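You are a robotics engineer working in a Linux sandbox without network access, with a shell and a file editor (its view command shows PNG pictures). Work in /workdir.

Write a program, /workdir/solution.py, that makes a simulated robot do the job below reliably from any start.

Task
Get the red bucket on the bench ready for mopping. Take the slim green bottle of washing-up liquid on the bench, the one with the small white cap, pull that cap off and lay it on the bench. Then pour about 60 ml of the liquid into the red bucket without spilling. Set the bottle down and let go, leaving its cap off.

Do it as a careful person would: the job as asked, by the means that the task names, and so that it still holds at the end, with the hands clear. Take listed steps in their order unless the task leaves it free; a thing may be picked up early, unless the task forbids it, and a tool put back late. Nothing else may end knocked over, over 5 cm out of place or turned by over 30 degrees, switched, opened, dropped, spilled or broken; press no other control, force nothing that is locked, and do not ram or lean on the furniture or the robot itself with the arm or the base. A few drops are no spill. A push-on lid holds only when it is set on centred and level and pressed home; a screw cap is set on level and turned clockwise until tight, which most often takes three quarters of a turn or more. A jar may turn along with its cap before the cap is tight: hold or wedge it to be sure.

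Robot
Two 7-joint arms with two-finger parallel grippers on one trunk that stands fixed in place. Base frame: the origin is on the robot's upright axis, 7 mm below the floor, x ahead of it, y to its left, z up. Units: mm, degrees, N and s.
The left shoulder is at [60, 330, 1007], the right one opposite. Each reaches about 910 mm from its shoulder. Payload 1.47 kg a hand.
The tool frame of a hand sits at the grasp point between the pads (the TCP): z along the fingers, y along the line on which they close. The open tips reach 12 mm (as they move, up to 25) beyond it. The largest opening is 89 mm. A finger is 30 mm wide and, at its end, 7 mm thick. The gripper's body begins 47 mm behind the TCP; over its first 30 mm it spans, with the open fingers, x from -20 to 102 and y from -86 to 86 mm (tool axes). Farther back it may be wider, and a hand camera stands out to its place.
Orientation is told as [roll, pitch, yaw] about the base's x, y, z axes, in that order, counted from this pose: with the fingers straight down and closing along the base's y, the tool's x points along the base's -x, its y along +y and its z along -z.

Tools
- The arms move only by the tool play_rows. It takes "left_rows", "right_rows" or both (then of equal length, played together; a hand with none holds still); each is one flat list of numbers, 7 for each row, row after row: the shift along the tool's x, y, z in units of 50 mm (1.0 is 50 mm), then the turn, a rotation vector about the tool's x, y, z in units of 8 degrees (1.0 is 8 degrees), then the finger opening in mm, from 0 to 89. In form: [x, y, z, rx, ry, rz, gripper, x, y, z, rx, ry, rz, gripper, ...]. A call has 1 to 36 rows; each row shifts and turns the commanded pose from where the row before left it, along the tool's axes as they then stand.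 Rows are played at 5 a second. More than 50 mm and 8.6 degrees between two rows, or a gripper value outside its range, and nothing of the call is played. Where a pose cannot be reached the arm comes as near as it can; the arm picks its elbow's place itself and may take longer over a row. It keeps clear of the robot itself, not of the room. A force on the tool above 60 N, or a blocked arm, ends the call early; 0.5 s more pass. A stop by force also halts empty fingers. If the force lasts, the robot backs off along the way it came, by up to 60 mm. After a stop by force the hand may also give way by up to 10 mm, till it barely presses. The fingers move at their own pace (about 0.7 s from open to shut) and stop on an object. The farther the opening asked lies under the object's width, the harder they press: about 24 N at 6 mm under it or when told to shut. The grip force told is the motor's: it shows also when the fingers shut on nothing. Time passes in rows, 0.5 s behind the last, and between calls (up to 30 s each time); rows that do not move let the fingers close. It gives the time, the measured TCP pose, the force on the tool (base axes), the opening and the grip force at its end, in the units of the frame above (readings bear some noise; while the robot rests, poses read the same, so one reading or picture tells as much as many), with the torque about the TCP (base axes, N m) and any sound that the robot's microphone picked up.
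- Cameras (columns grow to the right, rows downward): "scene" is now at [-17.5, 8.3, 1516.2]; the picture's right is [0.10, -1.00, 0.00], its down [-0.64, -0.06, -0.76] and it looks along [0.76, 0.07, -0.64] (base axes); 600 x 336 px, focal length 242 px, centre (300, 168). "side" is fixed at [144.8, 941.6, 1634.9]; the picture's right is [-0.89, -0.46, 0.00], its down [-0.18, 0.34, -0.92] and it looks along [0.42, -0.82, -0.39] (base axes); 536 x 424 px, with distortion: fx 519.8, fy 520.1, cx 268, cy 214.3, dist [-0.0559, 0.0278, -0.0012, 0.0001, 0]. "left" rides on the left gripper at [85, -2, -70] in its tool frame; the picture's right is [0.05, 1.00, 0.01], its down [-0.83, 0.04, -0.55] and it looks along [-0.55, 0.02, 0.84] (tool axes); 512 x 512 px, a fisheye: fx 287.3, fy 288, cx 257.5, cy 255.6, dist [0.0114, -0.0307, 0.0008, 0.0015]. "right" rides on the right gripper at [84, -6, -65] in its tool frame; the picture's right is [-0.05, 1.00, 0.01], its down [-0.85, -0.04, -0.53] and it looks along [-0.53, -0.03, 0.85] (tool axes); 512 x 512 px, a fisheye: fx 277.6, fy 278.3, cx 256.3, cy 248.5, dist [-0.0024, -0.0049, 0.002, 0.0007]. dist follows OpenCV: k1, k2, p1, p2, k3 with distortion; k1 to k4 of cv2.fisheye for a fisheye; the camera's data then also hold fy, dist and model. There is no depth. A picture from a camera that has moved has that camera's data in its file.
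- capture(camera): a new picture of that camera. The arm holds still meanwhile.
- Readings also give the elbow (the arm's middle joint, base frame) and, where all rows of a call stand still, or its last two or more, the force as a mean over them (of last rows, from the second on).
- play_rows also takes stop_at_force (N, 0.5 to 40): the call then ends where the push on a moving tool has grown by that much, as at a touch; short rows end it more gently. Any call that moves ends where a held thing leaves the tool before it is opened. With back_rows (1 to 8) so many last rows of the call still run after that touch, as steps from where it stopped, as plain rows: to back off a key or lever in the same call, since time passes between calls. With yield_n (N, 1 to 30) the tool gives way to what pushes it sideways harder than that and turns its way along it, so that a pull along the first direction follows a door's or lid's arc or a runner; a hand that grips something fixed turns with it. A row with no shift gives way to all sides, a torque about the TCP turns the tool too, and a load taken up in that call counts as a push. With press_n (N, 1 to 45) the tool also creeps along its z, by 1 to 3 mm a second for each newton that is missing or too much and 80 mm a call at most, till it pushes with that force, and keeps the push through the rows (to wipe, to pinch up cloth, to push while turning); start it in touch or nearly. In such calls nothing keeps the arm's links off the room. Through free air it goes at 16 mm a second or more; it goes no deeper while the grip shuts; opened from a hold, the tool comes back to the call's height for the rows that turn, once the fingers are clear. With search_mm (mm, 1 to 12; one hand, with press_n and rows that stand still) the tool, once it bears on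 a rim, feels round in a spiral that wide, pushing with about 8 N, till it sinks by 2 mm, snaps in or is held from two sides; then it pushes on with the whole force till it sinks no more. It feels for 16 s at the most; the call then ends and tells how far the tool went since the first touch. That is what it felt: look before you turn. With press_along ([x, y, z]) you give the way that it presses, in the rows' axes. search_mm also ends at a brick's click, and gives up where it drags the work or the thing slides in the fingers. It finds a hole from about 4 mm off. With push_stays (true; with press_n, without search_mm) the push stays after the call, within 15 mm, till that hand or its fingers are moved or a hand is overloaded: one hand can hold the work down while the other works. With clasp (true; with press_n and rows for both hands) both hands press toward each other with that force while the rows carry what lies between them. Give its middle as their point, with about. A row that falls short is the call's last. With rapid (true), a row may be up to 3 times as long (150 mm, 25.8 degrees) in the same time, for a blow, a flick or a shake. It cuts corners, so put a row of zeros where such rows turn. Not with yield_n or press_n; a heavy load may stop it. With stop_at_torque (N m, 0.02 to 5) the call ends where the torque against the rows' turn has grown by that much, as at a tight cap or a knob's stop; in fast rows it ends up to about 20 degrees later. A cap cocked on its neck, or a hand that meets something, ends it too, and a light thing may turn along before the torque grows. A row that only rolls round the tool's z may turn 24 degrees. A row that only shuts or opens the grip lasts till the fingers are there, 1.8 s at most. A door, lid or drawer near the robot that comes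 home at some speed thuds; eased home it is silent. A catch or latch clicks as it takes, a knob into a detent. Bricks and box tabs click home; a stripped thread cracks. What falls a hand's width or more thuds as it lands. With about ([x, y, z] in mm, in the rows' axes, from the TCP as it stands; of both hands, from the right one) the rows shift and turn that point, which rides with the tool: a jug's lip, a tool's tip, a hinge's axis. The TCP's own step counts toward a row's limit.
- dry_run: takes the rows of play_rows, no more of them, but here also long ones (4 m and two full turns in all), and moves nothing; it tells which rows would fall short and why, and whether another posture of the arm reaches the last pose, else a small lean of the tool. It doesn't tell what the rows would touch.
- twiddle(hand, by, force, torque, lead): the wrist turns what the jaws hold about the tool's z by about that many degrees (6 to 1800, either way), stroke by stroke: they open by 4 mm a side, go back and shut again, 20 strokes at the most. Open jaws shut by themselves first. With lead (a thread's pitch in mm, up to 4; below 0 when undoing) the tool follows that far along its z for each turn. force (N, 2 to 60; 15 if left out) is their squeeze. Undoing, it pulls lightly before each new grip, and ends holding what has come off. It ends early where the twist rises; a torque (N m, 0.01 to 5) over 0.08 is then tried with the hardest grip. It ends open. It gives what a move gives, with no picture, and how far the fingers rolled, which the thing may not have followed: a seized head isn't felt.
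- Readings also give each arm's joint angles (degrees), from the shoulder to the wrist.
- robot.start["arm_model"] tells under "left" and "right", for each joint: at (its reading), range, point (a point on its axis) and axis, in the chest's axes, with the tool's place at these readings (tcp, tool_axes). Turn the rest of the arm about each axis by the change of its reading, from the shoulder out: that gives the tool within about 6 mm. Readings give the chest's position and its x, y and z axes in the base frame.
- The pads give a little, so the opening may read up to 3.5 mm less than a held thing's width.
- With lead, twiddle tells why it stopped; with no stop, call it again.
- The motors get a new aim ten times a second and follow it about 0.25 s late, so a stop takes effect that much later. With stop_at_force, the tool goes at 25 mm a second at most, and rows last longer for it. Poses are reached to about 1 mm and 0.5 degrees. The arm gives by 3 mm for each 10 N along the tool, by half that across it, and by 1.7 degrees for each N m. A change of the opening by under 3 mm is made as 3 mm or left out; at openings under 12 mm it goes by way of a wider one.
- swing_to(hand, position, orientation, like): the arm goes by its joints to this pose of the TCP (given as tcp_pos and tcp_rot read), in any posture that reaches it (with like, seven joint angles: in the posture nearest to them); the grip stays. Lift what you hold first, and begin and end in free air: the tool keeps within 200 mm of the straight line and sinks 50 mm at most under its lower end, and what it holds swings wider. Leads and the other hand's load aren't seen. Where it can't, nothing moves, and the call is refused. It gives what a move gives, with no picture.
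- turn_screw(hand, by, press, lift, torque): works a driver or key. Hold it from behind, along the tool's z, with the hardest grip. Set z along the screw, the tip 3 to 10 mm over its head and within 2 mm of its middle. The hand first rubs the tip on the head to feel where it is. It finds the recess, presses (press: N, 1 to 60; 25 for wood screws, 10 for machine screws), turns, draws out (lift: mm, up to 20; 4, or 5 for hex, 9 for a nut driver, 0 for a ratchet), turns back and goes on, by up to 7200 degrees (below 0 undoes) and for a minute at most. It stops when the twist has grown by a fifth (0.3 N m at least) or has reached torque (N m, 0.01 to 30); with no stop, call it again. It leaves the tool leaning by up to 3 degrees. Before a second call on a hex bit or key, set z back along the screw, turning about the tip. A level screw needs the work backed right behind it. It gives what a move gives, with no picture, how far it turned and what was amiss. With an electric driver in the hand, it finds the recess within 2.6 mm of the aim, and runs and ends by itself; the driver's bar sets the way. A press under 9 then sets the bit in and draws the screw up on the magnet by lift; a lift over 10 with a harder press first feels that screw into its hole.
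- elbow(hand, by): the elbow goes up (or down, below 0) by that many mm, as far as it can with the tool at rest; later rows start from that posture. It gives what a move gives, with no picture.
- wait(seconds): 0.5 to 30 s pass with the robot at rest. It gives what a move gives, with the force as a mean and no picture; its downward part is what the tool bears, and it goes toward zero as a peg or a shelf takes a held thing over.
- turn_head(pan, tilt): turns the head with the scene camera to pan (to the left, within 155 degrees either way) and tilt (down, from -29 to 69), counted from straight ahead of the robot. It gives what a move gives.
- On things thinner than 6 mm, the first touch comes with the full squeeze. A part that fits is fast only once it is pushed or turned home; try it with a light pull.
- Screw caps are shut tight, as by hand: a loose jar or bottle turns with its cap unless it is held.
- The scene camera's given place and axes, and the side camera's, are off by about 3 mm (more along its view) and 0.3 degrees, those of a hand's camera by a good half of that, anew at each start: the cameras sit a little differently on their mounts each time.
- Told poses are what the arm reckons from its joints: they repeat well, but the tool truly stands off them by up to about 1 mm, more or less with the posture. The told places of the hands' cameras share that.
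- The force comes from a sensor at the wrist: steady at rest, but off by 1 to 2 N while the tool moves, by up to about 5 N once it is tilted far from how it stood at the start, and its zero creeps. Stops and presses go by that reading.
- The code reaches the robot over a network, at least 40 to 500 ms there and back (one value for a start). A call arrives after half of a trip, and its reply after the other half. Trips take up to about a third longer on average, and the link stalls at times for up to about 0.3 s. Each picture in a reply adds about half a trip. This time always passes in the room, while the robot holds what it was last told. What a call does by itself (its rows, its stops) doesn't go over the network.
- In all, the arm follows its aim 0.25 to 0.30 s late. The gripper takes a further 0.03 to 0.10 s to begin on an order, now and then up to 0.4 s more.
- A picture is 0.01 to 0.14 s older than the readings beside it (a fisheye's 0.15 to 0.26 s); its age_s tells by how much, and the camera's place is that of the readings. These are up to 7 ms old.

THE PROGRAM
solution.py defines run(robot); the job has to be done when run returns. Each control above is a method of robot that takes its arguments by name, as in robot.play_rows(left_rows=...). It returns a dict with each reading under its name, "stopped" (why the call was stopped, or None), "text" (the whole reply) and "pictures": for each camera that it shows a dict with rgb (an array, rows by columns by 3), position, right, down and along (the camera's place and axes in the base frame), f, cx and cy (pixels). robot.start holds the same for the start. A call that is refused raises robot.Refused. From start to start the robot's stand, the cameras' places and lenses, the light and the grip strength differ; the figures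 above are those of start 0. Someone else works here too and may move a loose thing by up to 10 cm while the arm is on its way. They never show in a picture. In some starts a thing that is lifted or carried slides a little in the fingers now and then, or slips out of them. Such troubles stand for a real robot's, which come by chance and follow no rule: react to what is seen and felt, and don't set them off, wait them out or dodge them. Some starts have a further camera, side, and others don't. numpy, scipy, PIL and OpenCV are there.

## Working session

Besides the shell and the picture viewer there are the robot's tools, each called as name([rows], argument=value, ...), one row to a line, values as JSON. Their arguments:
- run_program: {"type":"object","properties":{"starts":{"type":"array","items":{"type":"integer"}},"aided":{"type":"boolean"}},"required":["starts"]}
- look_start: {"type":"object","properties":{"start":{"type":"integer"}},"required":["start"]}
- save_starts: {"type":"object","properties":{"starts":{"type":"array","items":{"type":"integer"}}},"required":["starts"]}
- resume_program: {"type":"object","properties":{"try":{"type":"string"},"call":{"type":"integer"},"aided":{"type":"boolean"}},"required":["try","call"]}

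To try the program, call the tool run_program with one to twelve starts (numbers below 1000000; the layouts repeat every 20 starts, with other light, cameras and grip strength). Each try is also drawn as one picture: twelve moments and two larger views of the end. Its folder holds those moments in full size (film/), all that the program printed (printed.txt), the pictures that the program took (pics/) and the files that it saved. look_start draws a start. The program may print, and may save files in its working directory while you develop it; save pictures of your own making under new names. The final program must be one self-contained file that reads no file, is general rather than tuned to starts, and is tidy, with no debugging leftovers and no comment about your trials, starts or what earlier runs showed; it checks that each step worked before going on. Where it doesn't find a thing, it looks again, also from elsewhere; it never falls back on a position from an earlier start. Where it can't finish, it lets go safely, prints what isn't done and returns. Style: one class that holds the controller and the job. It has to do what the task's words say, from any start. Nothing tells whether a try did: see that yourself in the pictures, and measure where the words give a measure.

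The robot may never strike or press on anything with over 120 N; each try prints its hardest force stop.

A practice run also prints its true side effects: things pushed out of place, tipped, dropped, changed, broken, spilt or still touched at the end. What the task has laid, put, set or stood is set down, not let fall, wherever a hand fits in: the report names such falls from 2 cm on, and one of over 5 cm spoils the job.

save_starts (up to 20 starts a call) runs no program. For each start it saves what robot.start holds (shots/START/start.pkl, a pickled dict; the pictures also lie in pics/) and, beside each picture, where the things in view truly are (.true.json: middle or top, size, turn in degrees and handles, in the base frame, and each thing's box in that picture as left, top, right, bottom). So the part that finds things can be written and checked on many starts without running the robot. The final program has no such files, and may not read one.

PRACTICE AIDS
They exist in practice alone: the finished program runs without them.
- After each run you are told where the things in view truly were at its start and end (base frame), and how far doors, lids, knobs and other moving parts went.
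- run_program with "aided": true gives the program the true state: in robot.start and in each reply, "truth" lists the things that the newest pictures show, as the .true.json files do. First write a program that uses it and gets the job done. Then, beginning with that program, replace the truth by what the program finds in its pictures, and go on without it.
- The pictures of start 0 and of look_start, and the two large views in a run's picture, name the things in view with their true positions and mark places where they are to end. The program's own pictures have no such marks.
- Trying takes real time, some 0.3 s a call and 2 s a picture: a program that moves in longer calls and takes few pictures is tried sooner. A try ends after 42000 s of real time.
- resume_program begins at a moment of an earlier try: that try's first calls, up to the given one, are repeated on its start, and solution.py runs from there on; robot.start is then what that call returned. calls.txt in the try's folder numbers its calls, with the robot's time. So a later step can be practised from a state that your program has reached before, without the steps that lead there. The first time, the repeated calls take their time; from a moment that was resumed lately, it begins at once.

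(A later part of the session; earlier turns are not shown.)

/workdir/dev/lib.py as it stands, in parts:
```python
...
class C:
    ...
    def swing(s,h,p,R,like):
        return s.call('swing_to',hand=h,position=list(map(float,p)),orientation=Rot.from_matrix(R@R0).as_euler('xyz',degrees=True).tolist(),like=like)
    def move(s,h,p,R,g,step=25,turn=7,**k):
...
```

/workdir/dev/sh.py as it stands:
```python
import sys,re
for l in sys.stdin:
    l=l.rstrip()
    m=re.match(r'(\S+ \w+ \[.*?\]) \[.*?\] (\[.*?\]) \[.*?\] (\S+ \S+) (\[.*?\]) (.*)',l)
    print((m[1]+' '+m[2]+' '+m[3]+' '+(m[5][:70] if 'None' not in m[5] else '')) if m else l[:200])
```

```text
truly, at the end (base frame, mm): washing-up liquid middle [757.0, -51.0, 1235.0], turned -14.0 degrees; bucket middle [721.0, -193.0, 959.0], turned -7.0 degrees; red bucket bail middle [733.0, -93.0, 972.0], turned to -0.0 degrees (shut 0.0, open 264.0); open washing powder sachet middle [864.0, 7.0, 837.0]; scrubbing brush middle [865.0, 135.0, 871.0], turned 133.0 degrees; wooden spoon middle [777.0, -403.0, 837.0], turned 73.0 degrees; sponge middle [881.0, -332.0, 846.0]
truly, parts that move: red bucket bail turns from 0 (shut) to 264 (open) degrees: -0 at the start, -0 to -0 on the way, -0 at the end; top bench drawer slides from 0 (shut) to 475 (open) mm: 0 at the start, 0 to 0 on the way, 0 at the end; second bench drawer slides from 0 (shut) to 475 (open) mm: 0 at the start, 0 to 0 on the way, 0 at the end
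 -33.3, 97.8, 47.0, 37.6, -55.4] stopped in row 8 (left hand): the force on the tool changed by as much as was asked; the commanded pose now lies on the row's line, as far along as the tool got []
42.1 left [709.7, 212.8, 856.9] [-0.1, 22.4, 147.3] [0.5, 0.0, 0.2] [0.01, 0.08, -0.02] 46.1 0.1 [36.5, 36.3, -33.3, 97.8, 47.0, 37.6, -55.4] None []
43.5 left [708.7, 212.4, 953.4] [-0.1, 22.4, 147.3] [0.8, 0.1, -0.4] [-0.02, 0.1, -0.04] 46.1 0.0 [39.1, 28.7, -38.0, 93.7, 37.0, 47.4, -46.9] None []
{'name': 'washing-up liquid cap', 'centre': [713.0, 211.0, 837.0], 'size': [26.0, 26.0, 16.0], 'yaw': -11.0, 'tilt': 0, 'foot_top_z': [829.0, 845.0]}
44.7 right [727.9, 50.2, 912.7] [0.5, 74.9, -164.5] [-0.4, 0.0, 0.2] [-0.01, -0.01, -0.03] 88.7 0.1 [-115.0, -60.9, 138.1, 95.7, 21.5, -32.6, 23.6] None []
47.1 right [631.5, 24.2, 984.1] [0.5, 74.9, -164.5] [-0.4, 0.0, 0.3] [-0.01, 0.0, -0.03] 88.7 0.0 [-96.9, -41.2, 129.9, 121.8, 23.2, -36.5, 18.0] None []
49.5 right [563.2, 6.4, 1199.3] [0.4, 74.9, -164.5] [0.0, 0.2, 0.2] [-0.01, 0.0, -0.04] 88.7 0.2 [-46.3, -32.2, 78.6, 123.3, 40.9, -7.1, -6.4] None []
52.9 right [646.0, -324.0, 1227.7] [-0.5, 65.2, -120.5] [-0.3, -0.1, 0.1] [-0.01, 0.01, -0.01] 88.7 0.0 [94.0, -42.6, -81.6, 93.6, 13.9, 53.7, -65.5] None []
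55.3 left [632.8, 189.9, 1029.6] [1.0, 75.0, 161.1] [2.1, 0.6, -1.3] [-0.08, -0.11, -0.19] 88.7 0.0 [39.8, -1.4, -26.6, 126.9, 162.3, 21.4, -165.6] None []
57.1 left [633.8, 83.4, 983.5] [-0.1, 74.9, 159.9] [1.9, 0.7, -1.1] [-0.06, -0.06, -0.19] 88.7 0.1 [90.0, 22.9, -67.9, 122.0, 175.4, 25.7, -154.6] None []
60.0 left [728.0, 50.9, 914.0] [-0.4, 74.8, 159.6] [2.2, 0.6, -1.2] [-0.07, -0.08, -0.2] 88.7 0.1 [70.8, 49.7, -55.2, 100.4, 172.8, 27.8, -134.3] None []
61.8 left [727.8, 51.0, 914.1] [-0.5, 74.8, 159.6] [1.6, 0.6, -0.9] [0.02, -0.03, -0.16] 65.2 22.0 [70.9, 49.7, -55.2, 100.4, 172.8, 27.8, -134.4] None []
63.3 left [727.9, 51.3, 939.1] [0.6, 75.3, 160.6] [2.1, 0.5, -4.8] [-0.07, -0.11, -0.17] 65.2 22.1 [71.6, 47.0, -56.2, 100.3, 170.6, 26.1, -133.7] None []
67.7 left [728.4, 50.7, 1218.5] [0.2, 75.0, 159.8] [1.7, 0.7, -4.4] [-0.07, -0.08, -0.17] 65.2 22.3 [55.9, 18.6, -30.4, 91.4, 66.8, -4.1, -56.1] None []
70.9 left [762.7, -36.6, 1218.0] [-75.5, 42.9, 90.8] [1.9, 0.7, -4.5] [-0.09, -0.08, -0.15] 65.2 22.8 [72.5, 49.2, -65.7, 75.7, 40.2, 2.5, -42.2] None []
{'name': 'washing-up liquid', 'centre': [757.0, -51.0, 1235.0], 'size': [66.0, 66.0, 216.0], 'yaw': -14.0, 'tilt': 45, 'foot_top_z': [1132.0, 1338.0]}

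start 16: the program ran to its end; ended at 80 s after 47 calls; force stops 0; side effects: dish liquid tipped; dish liquid is still touched; picture: runs/006_start16/film.png
truly, at the start (base frame, mm): washing-up liquid middle [658.0, 210.0, 929.0], turned 16.0 degrees; bucket middle [714.0, -50.0, 952.0], turned 19.0 degrees
truly, at the end (base frame, mm): washing-up liquid middle [749.0, 91.0, 1227.0], turned 7.0 degrees; bucket middle [714.0, -50.0, 952.0], turned 19.0 degrees; red bucket bail middle [681.0, 46.0, 964.0], turned to -0.0 degrees (shut 0.0, open 264.0); scrubbing brush middle [745.0, 274.0, 863.0], turned 141.0 degrees; open washing powder sachet middle [825.0, 144.0, 829.0]; wooden spoon middle [800.0, -262.0, 829.0], turned 89.0 degrees; spray bottle trigger middle [1147.0, -20.0, 1047.0], turned to -0.0 degrees (shut 0.0, open 20.0); lid middle [1154.0, 242.0, 1061.0], turned -118.0 degrees
truly, parts that move: red bucket bail turns from 0 (shut) to 264 (open) degrees: -0 at the start, -0 to -0 on the way, -0 at the end; top bench drawer slides from 0 (shut) to 475 (open) mm: 0 at the start, 0 to 0 on the way, 0 at the end; second bench drawer slides from 0 (shut) to 475 (open) mm: 0 at the start, 0 to 0 on the way, 0 at the end; spray bottle trigger turns from 0 (shut) to 20 (open) degrees: -0 at the start, -0 to -0 on the way, -0 at the end
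22.8, 23.6, -30.1, 114.8, 37.1, 33.2, -54.5] stopped in row 8 (left hand): the force on the tool changed by as much as was asked; the commanded pose now lies on the row's line, as far along as the tool got []
47.6 left [640.2, 370.3, 849.8] [0.1, 18.0, 158.5] [0.2, -0.4, 0.4] [0.06, 0.05, 0.02] 46.1 0.0 [22.9, 23.6, -30.1, 114.8, 37.0, 33.1, -54.4] None []
49.1 left [640.5, 370.7, 945.6] [-0.3, 17.7, 158.9] [0.2, -0.6, -0.2] [0.07, 0.03, 0.02] 46.1 0.2 [26.9, 14.5, -35.6, 110.4, 23.8, 43.9, -42.9] None []
{'name': 'washing-up liquid cap', 'centre': [642.0, 370.0, 829.0], 'size': [26.0, 26.0, 16.0], 'yaw': 16.0, 'tilt': 0, 'foot_top_z': [821.0, 837.0]}
50.9 right [658.1, 210.7, 906.2] [0.2, 75.1, -164.5] [0.2, 0.4, -0.2] [0.03, 0.04, -0.04] 88.8 0.1 [-92.1, -84.7, 111.5, 79.3, 42.8, -6.3, 36.3] None []
53.5 right [560.9, 183.8, 975.2] [0.3, 75.1, -164.7] [0.3, 0.2, -0.3] [0.05, 0.03, -0.01] 88.8 0.0 [-71.6, -70.1, 109.4, 105.2, 42.9, -9.4, 29.8] None []
55.9 right [494.1, 166.6, 1191.9] [0.3, 75.0, -164.8] [0.1, 0.4, -0.3] [0.04, 0.03, -0.04] 88.8 0.0 [-52.1, -57.6, 83.3, 107.4, 35.0, 12.1, 22.9] None []
59.4 right [639.2, -179.3, 1219.6] [-0.7, 64.9, -120.6] [0.2, 0.6, 0.0] [0.0, 0.03, 0.0] 88.8 0.0 [24.0, -0.4, -24.8, 99.9, 66.2, 59.8, -86.1] None []
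62.0 left [562.7, 349.6, 1021.9] [0.9, 75.2, 160.9] [0.2, -0.9, 0.3] [0.04, 0.03, 0.1] 88.8 0.0 [29.4, -19.9, -37.1, 144.4, 126.8, 27.1, -149.2] None []
63.8 left [564.3, 243.9, 974.3] [-0.6, 74.9, 159.4] [0.6, -0.6, 0.1] [0.03, 0.05, 0.05] 88.8 0.1 [29.9, -10.8, -23.8, 146.1, 157.1, 31.9, -168.3] None []
67.7 left [657.2, 211.0, 906.7] [-0.4, 75.0, 159.4] [0.5, -0.9, 0.1] [0.04, 0.04, 0.1] 88.8 0.0 [33.6, 16.8, -25.5, 129.6, 161.3, 42.4, -162.0] None []
69.4 left [657.3, 211.0, 906.8] [-0.4, 74.9, 159.5] [0.5, -1.1, 0.1] [0.1, -0.01, 0.12] 65.5 27.2 [33.6, 16.8, -25.4, 129.5, 161.4, 42.4, -162.0] None []
71.0 left [658.0, 211.2, 930.8] [-0.4, 74.9, 159.5] [0.6, -1.1, -2.7] [0.04, 0.04, 0.11] 65.5 27.6 [33.9, 13.5, -25.7, 128.8, 160.0, 38.5, -161.4] None []
75.5 left [658.5, 211.9, 1210.8] [0.7, 75.3, 161.0] [0.5, -1.2, -2.6] [0.05, 0.04, 0.14] 65.5 27.4 [42.3, -7.2, -23.3, 111.3, 101.9, -0.2, -104.6] None []
78.9 left [754.3, 106.7, 1210.7] [-75.0, 43.3, 90.8] [0.2, -0.8, -2.5] [-0.03, 0.09, 0.12] 65.5 27.9 [54.0, 26.5, -35.0, 76.4, 119.9, -10.3, -148.9] None []
{'name': 'washing-up liquid', 'centre': [749.0, 91.0, 1227.0], 'size': [66.0, 66.0, 216.0], 'yaw': 7.0, 'tilt': 45, 'foot_top_z': [1117.0, 1336.0]}

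start 18: the program ran to its end; ended at 74 s after 47 calls; force stops 0; side effects: dish liquid is still touched; picture: runs/006_start18/film.png
truly, at the start (base frame, mm): washing-up liquid middle [726.0, 31.0, 929.0], turned 5.0 degrees; bucket middle [718.0, -218.0, 951.0], turned -3.0 degrees
truly, at the end (base frame, mm): washing-up liquid middle [745.0, -21.0, 1215.0], turned 4.0 degrees; bucket middle [718.0, -218.0, 951.0], turned -3.0 degrees; red bucket bail middle [723.0, -117.0, 964.0], turned to -0.0 degrees (shut 0.0, open 264.0); scrubbing brush middle [799.0, 140.0, 863.0], turned 94.0 degrees; open washing powder sachet middle [864.0, -7.0, 829.0]; wooden spoon middle [771.0, -454.0, 829.0], turned 73.0 degrees; washing-up liquid cap middle [711.0, 188.0, 829.0], turned 12.0 degrees; rubber basin plug middle [945.0, -79.0, 836.0], turned -4.0 degrees
truly, parts that move: red bucket bail turns from 0 (shut) to 264 (open) degrees: -0 at the start, -0 to -0 on the way, -0 at the end; top bench drawer slides from 0 (shut) to 475 (open) mm: 0 at the start, 0 to 0 on the way, 0 at the end; second bench drawer slides from 0 (shut) to 475 (open) mm: 0 at the start, 0 to 0 on the way, 0 at the end
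.1 23.7 [37.4, 36.6, -32.1, 98.3, 49.1, 36.0, -57.1] stopped in row 8 (left hand): the force on the tool changed by as much as was asked; the commanded pose now lies on the row's line, as far along as the tool got []
43.7 left [707.9, 193.2, 851.2] [0.2, 23.6, 145.9] [0.2, -0.1, 0.3] [0.01, 0.0, 0.01] 46.0 0.0 [37.4, 36.6, -32.1, 98.3, 49.1, 36.0, -57.1] None []
45.2 left [706.1, 193.5, 945.5] [0.2, 23.6, 145.9] [0.2, -0.3, 0.3] [0.05, 0.0, 0.01] 46.0 0.1 [40.2, 28.7, -37.1, 95.2, 38.9, 45.1, -48.4] None []
{'name': 'washing-up liquid cap', 'centre': [711.0, 188.0, 829.0], 'size': [26.0, 26.0, 16.0], 'yaw': 12.0, 'tilt': 0, 'foot_top_z': [821.0, 837.0]}
46.5 right [726.5, 32.0, 906.4] [-0.6, 74.8, -165.6] [0.2, 0.3, 0.3] [0.01, 0.06, -0.06] 88.9 0.1 [-118.1, -58.7, 141.8, 98.5, 20.0, -36.0, 21.7] None []
49.0 right [629.3, 4.2, 976.0] [-0.7, 74.8, -165.6] [-0.1, -0.2, 0.0] [0.05, 0.0, 0.01] 88.9 0.0 [-102.4, -37.7, 135.6, 124.7, 22.7, -40.8, 14.5] None []
51.3 right [561.6, -11.8, 1191.4] [1.3, 75.1, -163.7] [-0.1, 0.1, 0.0] [0.04, 0.0, -0.06] 88.9 0.0 [-44.5, -29.3, 80.0, 122.8, 61.6, -10.0, -28.5] None []
54.6 right [641.9, -346.4, 1220.3] [0.1, 65.5, -119.7] [0.3, 0.6, 0.2] [-0.02, 0.02, 0.0] 88.9 0.1 [93.5, -49.5, -79.1, 93.8, 5.7, 54.5, -62.6] None []
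56.9 left [631.6, 170.3, 1021.7] [-0.6, 75.1, 159.6] [1.1, -0.1, 0.7] [0.03, 0.07, -0.02] 88.9 0.1 [43.6, 0.1, -28.4, 126.6, 168.2, 22.1, -170.3] None []
58.8 left [631.2, 64.6, 975.3] [0.5, 74.5, 160.6] [1.0, -0.8, 0.3] [0.05, 0.02, 0.07] 88.9 0.0 [93.8, 29.8, -70.3, 120.6, 175.7, 25.0, -147.4] None []
61.9 left [726.3, 32.3, 905.8] [-0.3, 74.9, 159.4] [0.8, -0.2, 0.2] [0.05, 0.01, 0.02] 88.9 0.0 [74.0, 54.8, -58.0, 98.5, 174.0, 27.1, -129.9] None []
63.8 left [726.8, 32.7, 906.4] [-0.2, 75.0, 159.6] [0.6, -0.5, 0.5] [0.02, -0.06, 0.07] 64.0 23.5 [73.9, 54.8, -58.0, 98.4, 173.9, 27.0, -129.8] None []
65.8 left [725.8, 31.6, 930.5] [-0.1, 75.0, 160.2] [1.1, -0.3, -3.2] [0.03, 0.01, -0.01] 64.4 23.8 [74.8, 52.2, -59.1, 98.0, 171.8, 24.4, -129.1] None []
70.9 left [725.9, 30.6, 1211.5] [-0.5, 75.2, 159.2] [0.9, -0.3, -3.1] [0.05, 0.02, 0.05] 64.4 23.8 [15.3, 25.5, 27.3, 70.0, 110.3, -23.5, -118.6] None []
73.8 left [744.0, -18.8, 1211.9] [-60.5, 61.8, 102.7] [0.9, -0.6, -3.2] [-0.03, 0.02, 0.06] 64.4 23.2 [29.3, 50.7, 36.7, 27.8, 101.8, -43.3, -156.2] None []
{'name': 'washing-up liquid', 'centre': [745.0, -21.0, 1215.0], 'size': [66.0, 66.0, 216.0], 'yaw': 4.0, 'tilt': 24, 'foot_top_z': [1098.0, 1332.0]}
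```

```bash
cd /workdir; grep -h '^moved' runs/006_*/printed.txt | tr '\n' ' '; grep -h "^\['heard\|^\[\]" runs/006_*/printed.txt | tr '\n' ' '; echo; for i in 1 7; do sed -n 6,11p runs/006_start$i/printed.txt | python3 dev/sh.py; done; python3 - <<'EOF'
import pickle,numpy as np,cv2
M=[]
for i in [9,14,16]:
    S=pickle.load(open(f'runs/006_start{i}/S.pkl','rb'))
    M.append(np.hstack([cv2.resize(S[k][0]['rgb'],(300,300),interpolation=cv2.INTER_AREA) for k in [('survey','right'),('pre','right'),('cap','left'),('cap2','left'),('held','right')]]))
cv2.imwrite('pics/z.png',np.vstack(M)[...,::-1])
EOF
```

```text
moved [0. 0. 0.] moved [0. 0. 0.] moved [0. 0. 0.] moved [0. 0. 0.] moved [0. 0. 0.] moved [0. 0. 0.] moved [0. 0. 0.] moved [0. 0. 0.] moved [0. 0. 0.] moved [0. 0. 0.] moved [0. 0. 0.] moved [0. 0. 0.] ['heard: pop'] ['heard: pop'] ['heard: pop'] ['heard: pop'] ['heard: pop'] ['heard: pop'] ['heard: pop'] ['heard: pop'] ['heard: pop'] ['heard: pop'] ['heard: pop'] ['heard: pop'] 
19.9 right [679.8, 108.4, 895.8] [0.3, -0.9, 0.2] 65.3 22.3 
20.8 right [679.7, 108.3, 895.8] [0.1, -1.0, -0.1] 65.3 27.5 
21.8 right [679.7, 108.3, 895.8] [0.0, -0.9, 0.2] 65.3 27.5 
22.8 right [679.7, 108.3, 895.7] [0.0, -0.6, 0.0] 65.3 27.5 
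23.9 right [679.8, 109.5, 895.9] [0.1, -0.1, 0.3] 72.0 0.0 
25.0 right [680.0, 108.8, 896.0] [0.4, -0.5, 0.2] 65.3 22.2 
19.2 right [691.7, 159.0, 899.4] [0.2, -0.6, -0.3] 65.3 27.9 
20.1 right [691.7, 159.0, 899.4] [0.5, -0.5, -0.4] 65.3 27.1 
20.9 right [691.7, 159.0, 899.4] [-0.1, -0.9, -0.2] 65.3 27.8 
21.8 right [691.7, 159.0, 899.4] [0.1, -0.6, -0.2] 65.3 27.9 
22.9 right [691.7, 159.0, 899.4] [0.1, -0.6, -0.5] 71.5 0.0 
25.0 right [691.7, 159.0, 899.4] [0.2, -0.7, -0.5] 65.3 27.4 
```

View /workdir/pics/z.png

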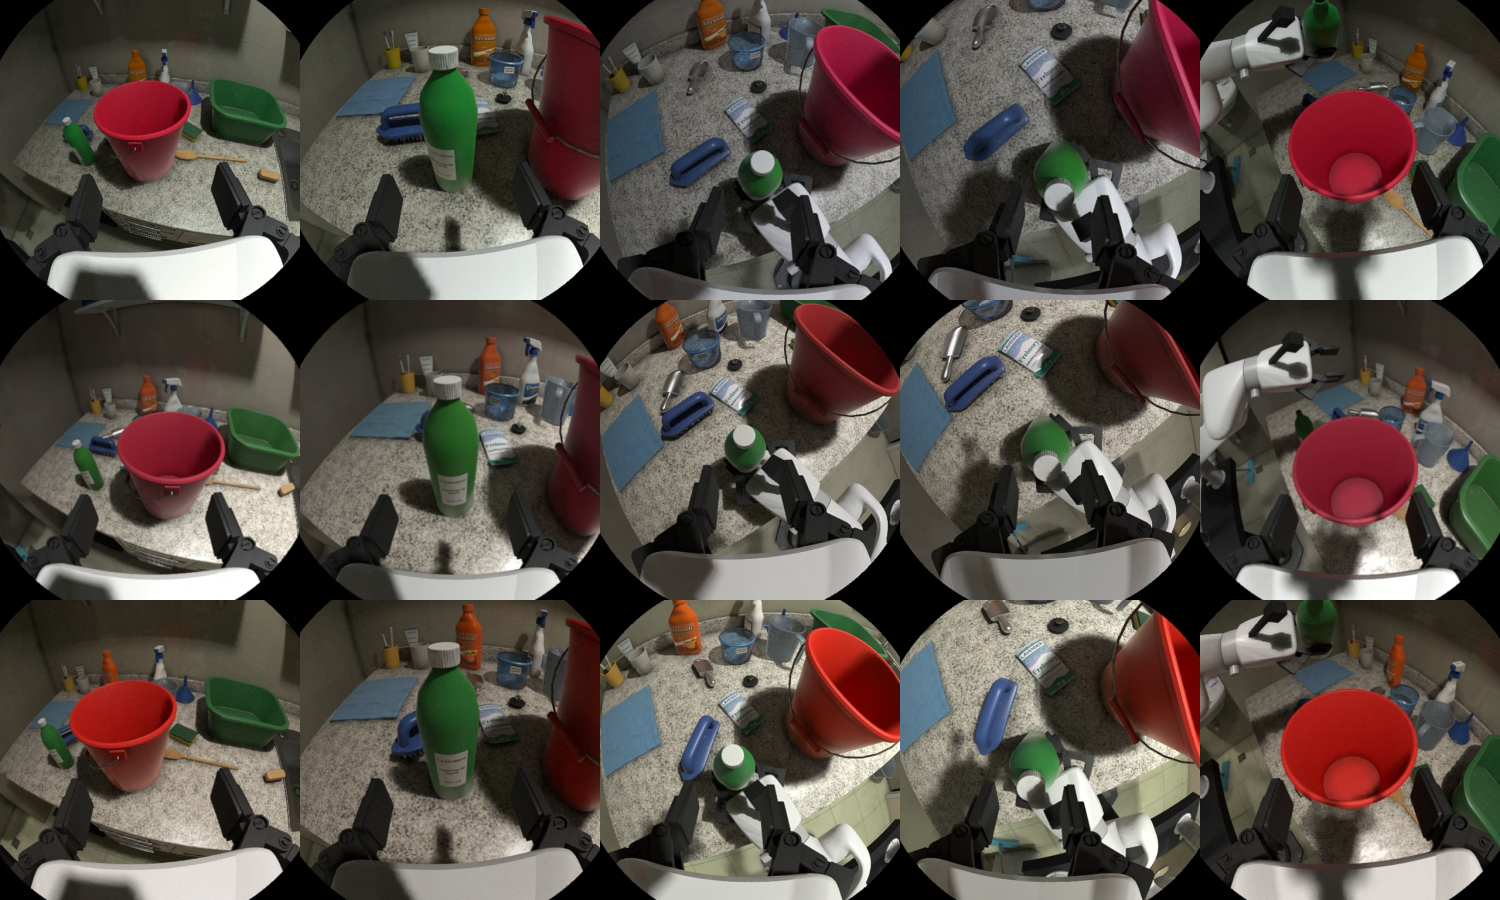

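```bash
cd /workdir/dev; cat > vis.py <<'EOF'
import numpy as np, cv2
from scipy.optimize import least_squares
from scipy import ndimage
def axes(p): return np.array([p['right'],p['down'],p['along']],float)
def project(p,pts):
    c=(np.asarray(pts,float)-p['position'])@axes(p).T
    s=np.hypot(c[...,0],c[...,1])+1e-9;t=np.arctan2(s,c[...,2])
    r=lens(p,np.minimum(t,1.4))
    return c[...,:2]*(r/s)[...,None]*[p['f'],p.get('fy',p['f'])]+[p['cx'],p['cy']]
def lens(p,t):
    k=p.get('dist')
    if p.get('model')=='fisheye': return t*np.polyval([*k[::-1],1],t*t)
    r=np.tan(t)
    return r
def rays(p,px):
    d=(np.asarray(px,float)-[p['cx'],p['cy']])/[p['f'],p.get('fy',p['f'])]
    r=np.hypot(d[:,0],d[:,1])+1e-9;T=np.linspace(0,1.4,700);t=np.interp(r,lens(p,T),T)
    return np.c_[d*(np.sin(t)/r)[:,None],np.cos(t)]@axes(p)
def balanced(p):
    a=cv2.GaussianBlur(np.asarray(p['rgb'],np.float32),(0,0),.8)
    lo=a.min(2);sel=(lo>np.percentile(lo,70))&(a.max(2)<250)
    w=np.median(a[sel]/a[sel].mean(1,keepdims=True),0)
    return a/w
def tint(p,name):
    r,g,b=balanced(p).transpose(2,0,1)
    return (g-np.maximum(r,b))/(g+12) if name=='green' else (r-np.maximum(g,.7*b))/(r+g+16)
EOF
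cat > t2.py <<'EOF'
from vis import *
import pickle,glob
im=np.full((700,1100,3),255,np.uint8);M=[]
for f in sorted(glob.glob('../runs/006*/S.pkl')):
    S=pickle.load(open(f,'rb'))
    for key,name,col,thr,x0,sc in [(('pre','right'),'washing-up liquid','green',.22,0,3),(('pre2','left'),'washing-up liquid','green',.22,250,3),(('survey','right'),'bucket','red',.25,500,2.5)]:
        p,T=S[key];t=T[name];B=np.array([*t['centre'][:2],t['foot_top_z'][0]])
        m=(tint(p,col)>thr).astype(np.uint8)
        c=max(cv2.findContours(m,cv2.RETR_EXTERNAL,cv2.CHAIN_APPROX_NONE)[0],key=cv2.contourArea)[:,0]
        d=rays(p,c);C=p['position']-B
        for z in np.arange(0,270,1.):
            q=C[:2]+d[:,:2]*((z-C[2])/d[:,2])[:,None];r=np.sort(np.hypot(*q.T))[3]
            cv2.circle(im,(int(x0+r*(5 if sc==3 else 4)),int(690-z*sc)),0,(0,0,0))
    M.append(np.hstack([cv2.resize(np.clip(np.dstack([0*tint(S[k][0],'red'),tint(S[k][0],'green'),tint(S[k][0],'red')])*400,0,255).astype(np.uint8)[:336,100:420] if k[1]=='scene' else np.clip(np.dstack([0*tint(S[k][0],'red'),tint(S[k][0],'green'),tint(S[k][0],'red')])*400,0,255).astype(np.uint8),(183,183),interpolation=cv2.INTER_AREA) for k in [('survey','scene'),('pre','right')]]))
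for z in range(0,230,20):cv2.putText(im,'-%d'%z,(200,694-z*3),0,.4,(255,0,0))
for z in range(0,270,20):cv2.putText(im,'-%d'%z,(1030,int(694-z*2.5)),0,.4,(255,0,0))
for r in (10,20,30):
    for x0 in (0,250):cv2.line(im,(x0+r*5,0),(x0+r*5,700),(200,200,255))
for r in (80,90,100,110,120):cv2.line(im,(500+r*4,0),(500+r*4,700),(200,200,255))
cv2.imwrite('../pics/z.png',np.vstack([im[:,:1098]]+[np.hstack(M[k:k+3]) for k in range(0,12,3)]))
EOF
python3 t2.py; python3 -c "
import pickle
print([pickle.load(open(f'../shots/{i}/start.pkl','rb'))['pictures']['scene'].get('model') for i in range(20)])"
```

```text
[None, None, None, None, None, None, None, None, None, None, None, None, None, None, None, None, None, None, None, None]
```

View /workdir/pics/z.png

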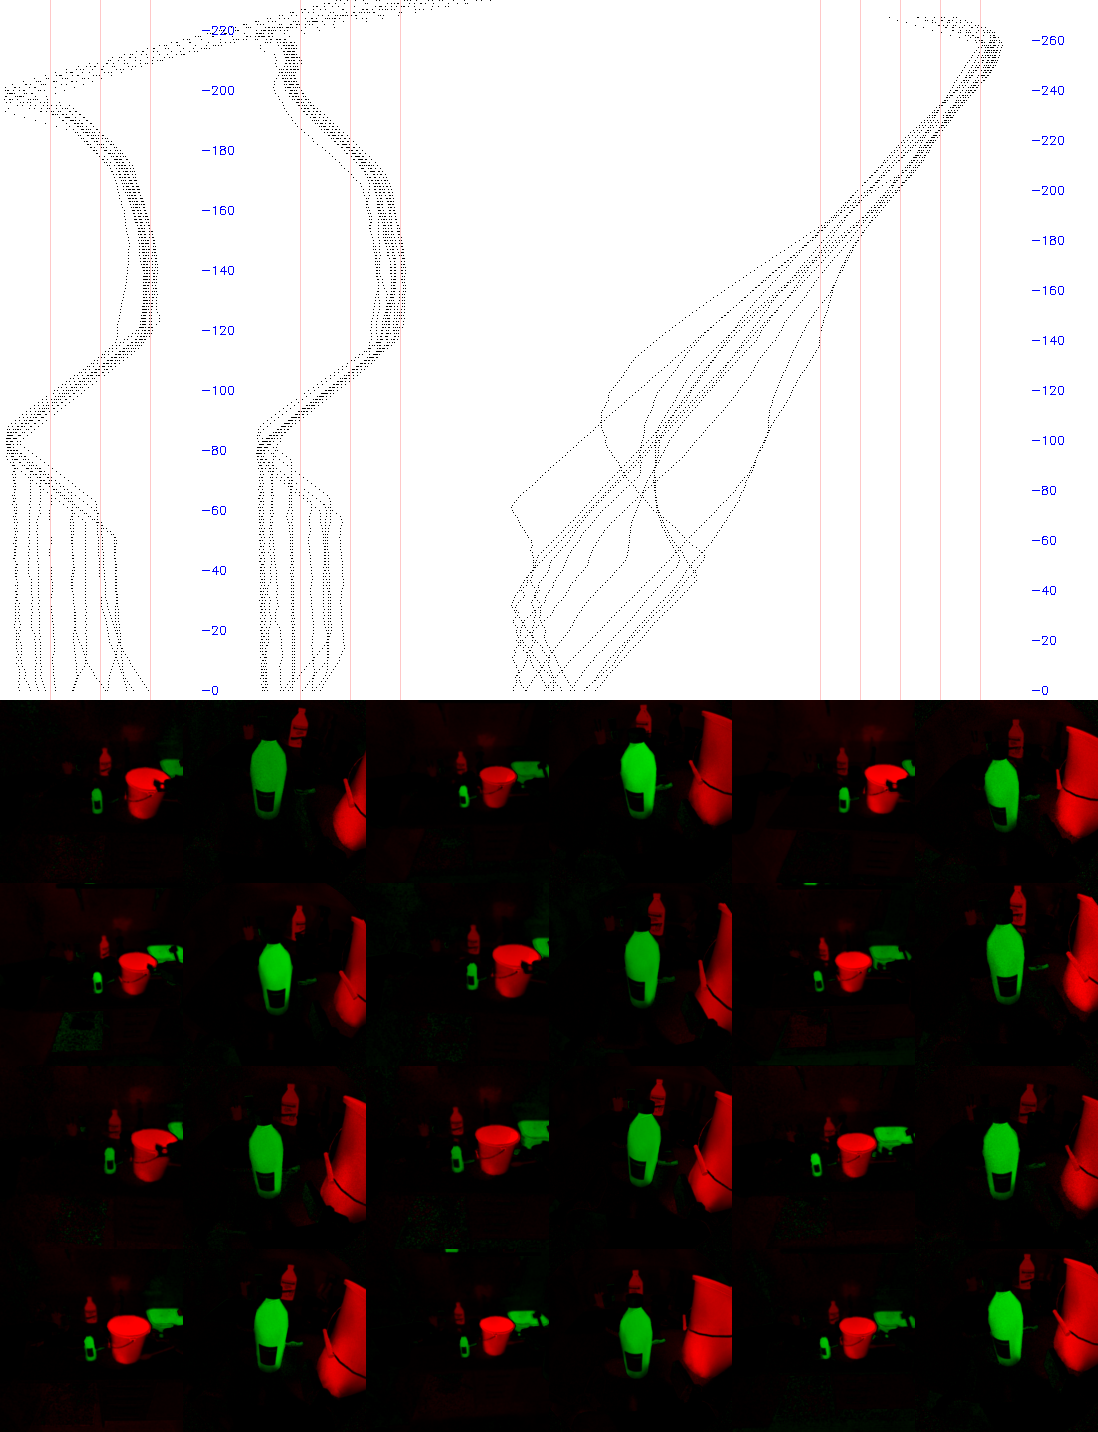

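```bash
cd /workdir/dev; cat >> vis.py <<'EOF'
BOTTLE=np.array([(0,33),(150,33),(175,28),(200,11.)])
BUCKET=np.array([(0,88),(252,120),(260,119.)])
def miss(profile,eye,d):
    """eye relative to foot (N,3)"""
    z,r=profile.T;n=np.c_[np.diff(z),-np.diff(r)];n/=np.linalg.norm(n,axis=1)[:,None]
    off=np.r_[n[:,0]*r[:-1]+n[:,1]*z[:-1],z[-1],0];n=np.vstack([n,[0,1],[0,-1]])
    def gap(t):
        q=eye+d*t[:,None];return (np.c_[np.hypot(q[:,0],q[:,1]),q[:,2]]@n.T-off).max(1)
    t=(([0,0,z[-1]/2]-eye)*d).sum(1)
    for s in 128/2.**np.arange(13): t=t-s*np.sign(gap(t+.005)-gap(t-.005))
    return gap(t),eye[:,2]+d[:,2]*t
def edges(p,col,mode):
    r,g,b=balanced(p).transpose(2,0,1);T=tint(p,col)
    if mode=='ratio':m=T
    else:
        m=np.maximum(g-np.maximum(r,b) if col=='green' else r-g,0)
    gx,gy=[cv2.Sobel(m,cv2.CV_32F,*k) for k in ((1,0),(0,1))]
    if mode!='ratio':
        sc=np.percentile(m,99.7);gx/=sc;gy/=sc
    e=cv2.Canny((gx*1000).astype(np.int16),(gy*1000).astype(np.int16),200,400,L2gradient=True)>0
    e&=cv2.dilate(T,np.ones((5,5)))>.22
    y,x=np.nonzero(e);px=np.c_[x,y].astype(float);n=np.c_[gx[e],gy[e]];n/=np.linalg.norm(n,axis=1)[:,None]
    return rays(p,px),rays(p,px+n)
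def fit(ps,prof,col,x0,mode,zr,sc=True,tols=(20,6,3)):
    E=[edges(p,col,mode) for p in ps]
    eye=np.vstack([np.tile(p['position'],(len(e[0]),1)) for p,e in zip(ps,E)]);d=np.vstack([e[0] for e in E]);di=np.vstack([e[1] for e in E])
    x=np.r_[x0,0]
    for tol in tols:
        g,z=miss(prof*(1+x[3]/100),eye-x[:3],d);gi,_=miss(prof*(1+x[3]/100),eye-x[:3],di)
        pix=np.linalg.norm(eye-x[:3]-[0,0,130],axis=1)/270
        k=(abs(g)<tol+pix)&(g-gi>.4*pix)&(z>zr[0])&(z<zr[1])
        x=least_squares(lambda x:np.r_[miss(prof*(1+x[3]/100),eye[k]-x[:3],d[k])[0]/np.hypot(1,.5*pix[k]),[x[3]*(.1 if sc else 30)]*25],x,loss='soft_l1',f_scale=tol/6,diff_step=None,max_nfev=12).x
    return x,(eye[k],d[k])
EOF
cat > t3.py <<'EOF'
from vis import *
import pickle,glob,time
np.set_printoptions(precision=1,suppress=True,linewidth=170)
SS=[pickle.load(open(f,'rb')) for f in sorted(glob.glob('../runs/006*/S.pkl'))]
def tr(S,k,n):
    t=S[k][1][n];return np.array([*t['centre'][:2],t['foot_top_z'][0]])
for mode in ['ratio','lin']:
    EY=[];D=[]
    for S in SS:
        for k in [('pre','right'),('pre2','left')]:
            B=tr(S,k,'washing-up liquid');x,(e,d)=fit([S[k][0]],BOTTLE,'green',B,mode,(8,192),False);EY.append(e-B);D.append(d)
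    EY=np.vstack(EY);D=np.vstack(D)
    P=lambda v:np.array([(0,v[0]),(v[1],v[0]),(v[2],v[3]),(200,v[4])])
    v=least_squares(lambda v:miss(P(v),EY,D)[0],[33,150,175,28,11]).x;print(mode,v)
    for nm,ks,sc in [('survey',[('survey',c) for c in ['scene','left','right']],0),('pre',[('pre','right')],0),('pre+',[('pre','right'),('pre','left')],0),('pre+s',[('pre','right'),('pre','left')],1),('pre+cap',[('pre','right'),('cap','left')],1),('pre2',[('pre2','left')],0)]:
        t=time.time()
        E=np.array([fit([S[k][0] for k in ks],P(v),'green',tr(S,ks[0],'washing-up liquid')+np.random.uniform(-10,10,3),mode,(8,192),sc)[0]-np.r_[tr(S,ks[0],'washing-up liquid'),0] for S in SS])
        E=np.c_[E,E[:,2]+2.1*E[:,3]]
        print(nm,E.mean(0),E.std(0),abs(E).max(0),'%.2fs'%((time.time()-t)/12))
    for nm,ks in [('Ksurvey',[('survey',c) for c in ['scene','left','right']]),('Kheld',[('held','right')])]:
        E=np.array([fit([S[k][0] for k in ks],BUCKET,'red',tr(S,ks[0],'bucket')+np.random.uniform(-10,10,3),mode,(30,300),0)[0]-np.r_[tr(S,ks[0],'bucket'),0] for S in SS])
        print(nm,E.mean(0),E.std(0),abs(E).max(0))
EOF
python3 t3.py
```

```text
ratio [ 32.9 150.3 176.1  26.4   8.7]
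survey [-1.7 -1.9  2.1 -0.   2.1] [2.3 1.4 1.7 0.  1.7] [4.8 4.2 5.2 0.  5.2] 0.27s
pre [ 2.5  1.  -0.1 -0.  -0.1] [2.6 2.3 2.4 0.  2.4] [7.6 4.3 5.3 0.  5.3] 0.15s
pre+ [-3.3 -0.   1.6 -0.   1.6] [3.  1.8 2.1 0.  2.1] [7.9 3.9 4.9 0.  4.9] 0.24s
pre+s [-3.6 -0.6  9.5 -3.6  2. ] [2.8 1.5 5.5 2.4 1.9] [ 6.6  3.8 18.6  7.7  5.2] 0.25s
pre+cap [-8.2 -3.8 23.9 -0.3 23.4] [35.4 14.9 78.9  4.6 78.3] [124.8  53.1 283.    9.7 283.1] 0.25s
pre2 [-1.6 -1.3 -0.3 -0.  -0.3] [2.6 1.6 2.1 0.  2.1] [5.1 5.2 4.8 0.  4.8] 0.16s
Ksurvey [-3.8  4.1  8.1  0. ] [3.4 1.6 1.4 0. ] [ 8.9  6.6 10.7  0. ]
Kheld [-5.2 -5.3 14.3 -0. ] [1.8 1.8 2.5 0. ] [ 8.5  8.3 18.4  0. ]
lin [ 32.5 149.4 176.1  26.4   7. ]
survey [-1.4 -0.8 -0.4 -0.  -0.4] [2.2 1.6 1.8 0.  1.8] [4.7 3.4 4.1 0.  4.1] 0.28s
pre [ 2.4  0.9 -0.2 -0.  -0.2] [2.4 2.2 2.5 0.  2.5] [8.2 4.  4.8 0.  4.8] 0.18s
pre+ [-1.4  0.1  0.7 -0.   0.7] [2.5 1.7 1.8 0.  1.8] [5.3 3.7 3.6 0.  3.6] 0.26s
pre+s [-2.5 -0.5  8.9 -3.5  1.5] [3.5 1.5 8.6 3.7 1.7] [ 7.9  3.4 30.5 13.3  5. ] 0.28s
pre+cap [-0.9 -0.8 10.3 -4.7  0.4] [ 7.1  2.3 15.4  6.5  2.9] [18.3  5.  42.6 17.8  5.3] 0.27s
pre2 [-1.2 -1.2  0.5 -0.   0.5] [2.5 1.5 2.1 0.  2.1] [5.  4.7 4.1 0.  4.1] 0.18s
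Ksurvey [-4.7  2.4  7.5  0. ] [3.3 1.8 1.4 0. ] [10.2  5.5  9.3  0. ]
Kheld [-5.1 -5.5 13.3 -0. ] [1.8 1.9 2.4 0. ] [ 8.5  8.6 17.2  0. ]
```

save_starts(starts=[1020,2021,30022,40023,500024,600025,77026,880027])

```text
shots/1020: start.pkl, pics/000_scene.true.json, pics/000_right.true.json, pics/000_left.true.json, pics/000_side.true.json
shots/2021: start.pkl, pics/000_scene.true.json, pics/000_right.true.json, pics/000_left.true.json, pics/000_side.true.json
shots/30022: start.pkl, pics/000_scene.true.json, pics/000_right.true.json, pics/000_left.true.json, pics/000_side.true.json
shots/40023: start.pkl, pics/000_scene.true.json, pics/000_right.true.json, pics/000_left.true.json, pics/000_side.true.json
shots/500024: start.pkl, pics/000_scene.true.json, pics/000_right.true.json, pics/000_left.true.json, pics/000_side.true.json
shots/600025: start.pkl, pics/000_scene.true.json, pics/000_right.true.json, pics/000_left.true.json, pics/000_side.true.json
shots/77026: start.pkl, pics/000_scene.true.json, pics/000_right.true.json, pics/000_left.true.json, pics/000_side.true.json
shots/880027: start.pkl, pics/000_scene.true.json, pics/000_right.true.json, pics/000_left.true.json, pics/000_side.true.json
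```

```bash
cd /workdir; for i in 1020 2021 30022 40023 500024 600025 77026 880027; do python3 -c "
import json,pickle
s=pickle.load(open('shots/$i/start.pkl','rb'))
print($i,[(t['centre'],t['size']) for t in json.load(open('shots/$i/pics/000_right.true.json'))['things']],list(s['pictures']),s['pictures']['scene'].get('model'))"; done
```

```text
1020 [([688.0, 131.0, 935.0], [66.0, 66.0, 216.0]), ([734.0, -136.0, 957.0], [258.0, 240.0, 260.0])] ['scene', 'right', 'left', 'side'] None
2021 [([680.0, 109.0, 918.0], [66.0, 66.0, 216.0]), ([698.0, -188.0, 941.0], [258.0, 240.0, 260.0])] ['scene', 'right', 'left', 'side'] None
30022 [([701.0, 97.0, 921.0], [66.0, 66.0, 216.0]), ([722.0, -169.0, 943.0], [258.0, 240.0, 260.0])] ['scene', 'right', 'left', 'side'] None
40023 [([675.0, 213.0, 930.0], [66.0, 66.0, 216.0]), ([754.0, -33.0, 952.0], [258.0, 240.0, 260.0]), ([675.0, 213.0, 1033.0], [26.0, 26.0, 16.0])] ['scene', 'right', 'left', 'side'] None
500024 [([649.0, 196.0, 918.0], [66.0, 66.0, 216.0]), ([729.0, -64.0, 940.0], [258.0, 240.0, 260.0])] ['scene', 'right', 'left', 'side'] None
600025 [([741.0, 144.0, 937.0], [66.0, 66.0, 216.0]), ([777.0, -100.0, 959.0], [258.0, 240.0, 260.0])] ['scene', 'right', 'left', 'side'] None
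77026 [([697.0, 214.0, 921.0], [66.0, 66.0, 216.0]), ([749.0, -62.0, 943.0], [258.0, 240.0, 260.0])] ['scene', 'right', 'left', 'side'] None
880027 [([691.0, 159.0, 922.0], [66.0, 66.0, 216.0]), ([726.0, -84.0, 944.0], [258.0, 240.0, 260.0])] ['scene', 'right', 'left', 'side'] None
```

```bash
cd /workdir/dev; cat > t4.py <<'EOF'
from vis import *
import pickle,glob
np.set_printoptions(precision=1,suppress=True,linewidth=170)
SS=[pickle.load(open(f,'rb')) for f in sorted(glob.glob('../runs/006*/S.pkl'))]
def tr(S,k,n):
    t=S[k][1][n];return np.array([*t['centre'][:2],t['foot_top_z'][0]])
EY=[];D=[]
for S in SS:
    for k in [('survey','right'),('survey','left'),('survey','scene'),('held','right')]:
        B=tr(S,k,'bucket');x,(e,d)=fit([S[k][0]],BUCKET,'red',B,'lin',(30,300),False);EY.append(e-B);D.append(d)
EY=np.vstack(EY);D=np.vstack(D)
P=lambda v:np.array([(0,v[0]),(v[1],v[2])])
print(least_squares(lambda v:miss(P(v),EY,D)[0],[85,260,120],loss='soft_l1').x)
M=[]
for S in SS:
  for k in [('survey','left'),('laid','left')]:
    p=S[k][0];B=tr(S,k,'washing-up liquid')
    g=np.arange(260,-260,-2.);X,Y=np.meshgrid(g,g+120,indexing='ij');pts=B+np.dstack([X,Y,0*X])
    px=project(p,pts).astype(np.float32)
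    top=cv2.remap(p['rgb'],px,None,cv2.INTER_LINEAR).astype(np.float32)
    bl=lambda a,s:cv2.GaussianBlur(a,(0,0),s)
    L=top.mean(2);grain=cv2.medianBlur(np.clip(600*abs(bl(L,.7)-bl(L,2.5))/(bl(L,2.5)+10),0,255).astype(np.uint8),15).astype(float)
    ch=bl(top,4);ch=(ch+2)/(ch.mean(2,keepdims=True)+2)
    sel=(grain>np.percentile(grain,70));ref=np.median(ch[sel],0)
    bare=(np.linalg.norm(ch-ref,axis=2)<.16)&(grain>.3*np.median(grain[sel]))
    v=np.clip(top*1.3,0,255).astype(np.uint8);v[~bare,0]=200
    M.append(cv2.resize(v,(216,216),interpolation=cv2.INTER_AREA))
cv2.imwrite('../pics/z.png',np.vstack([np.hstack(M[k:k+6]) for k in range(0,24,6)])[...,::-1])
EOF
python3 t4.py
```

```text
[ 86.6 259.4 126.7]
```

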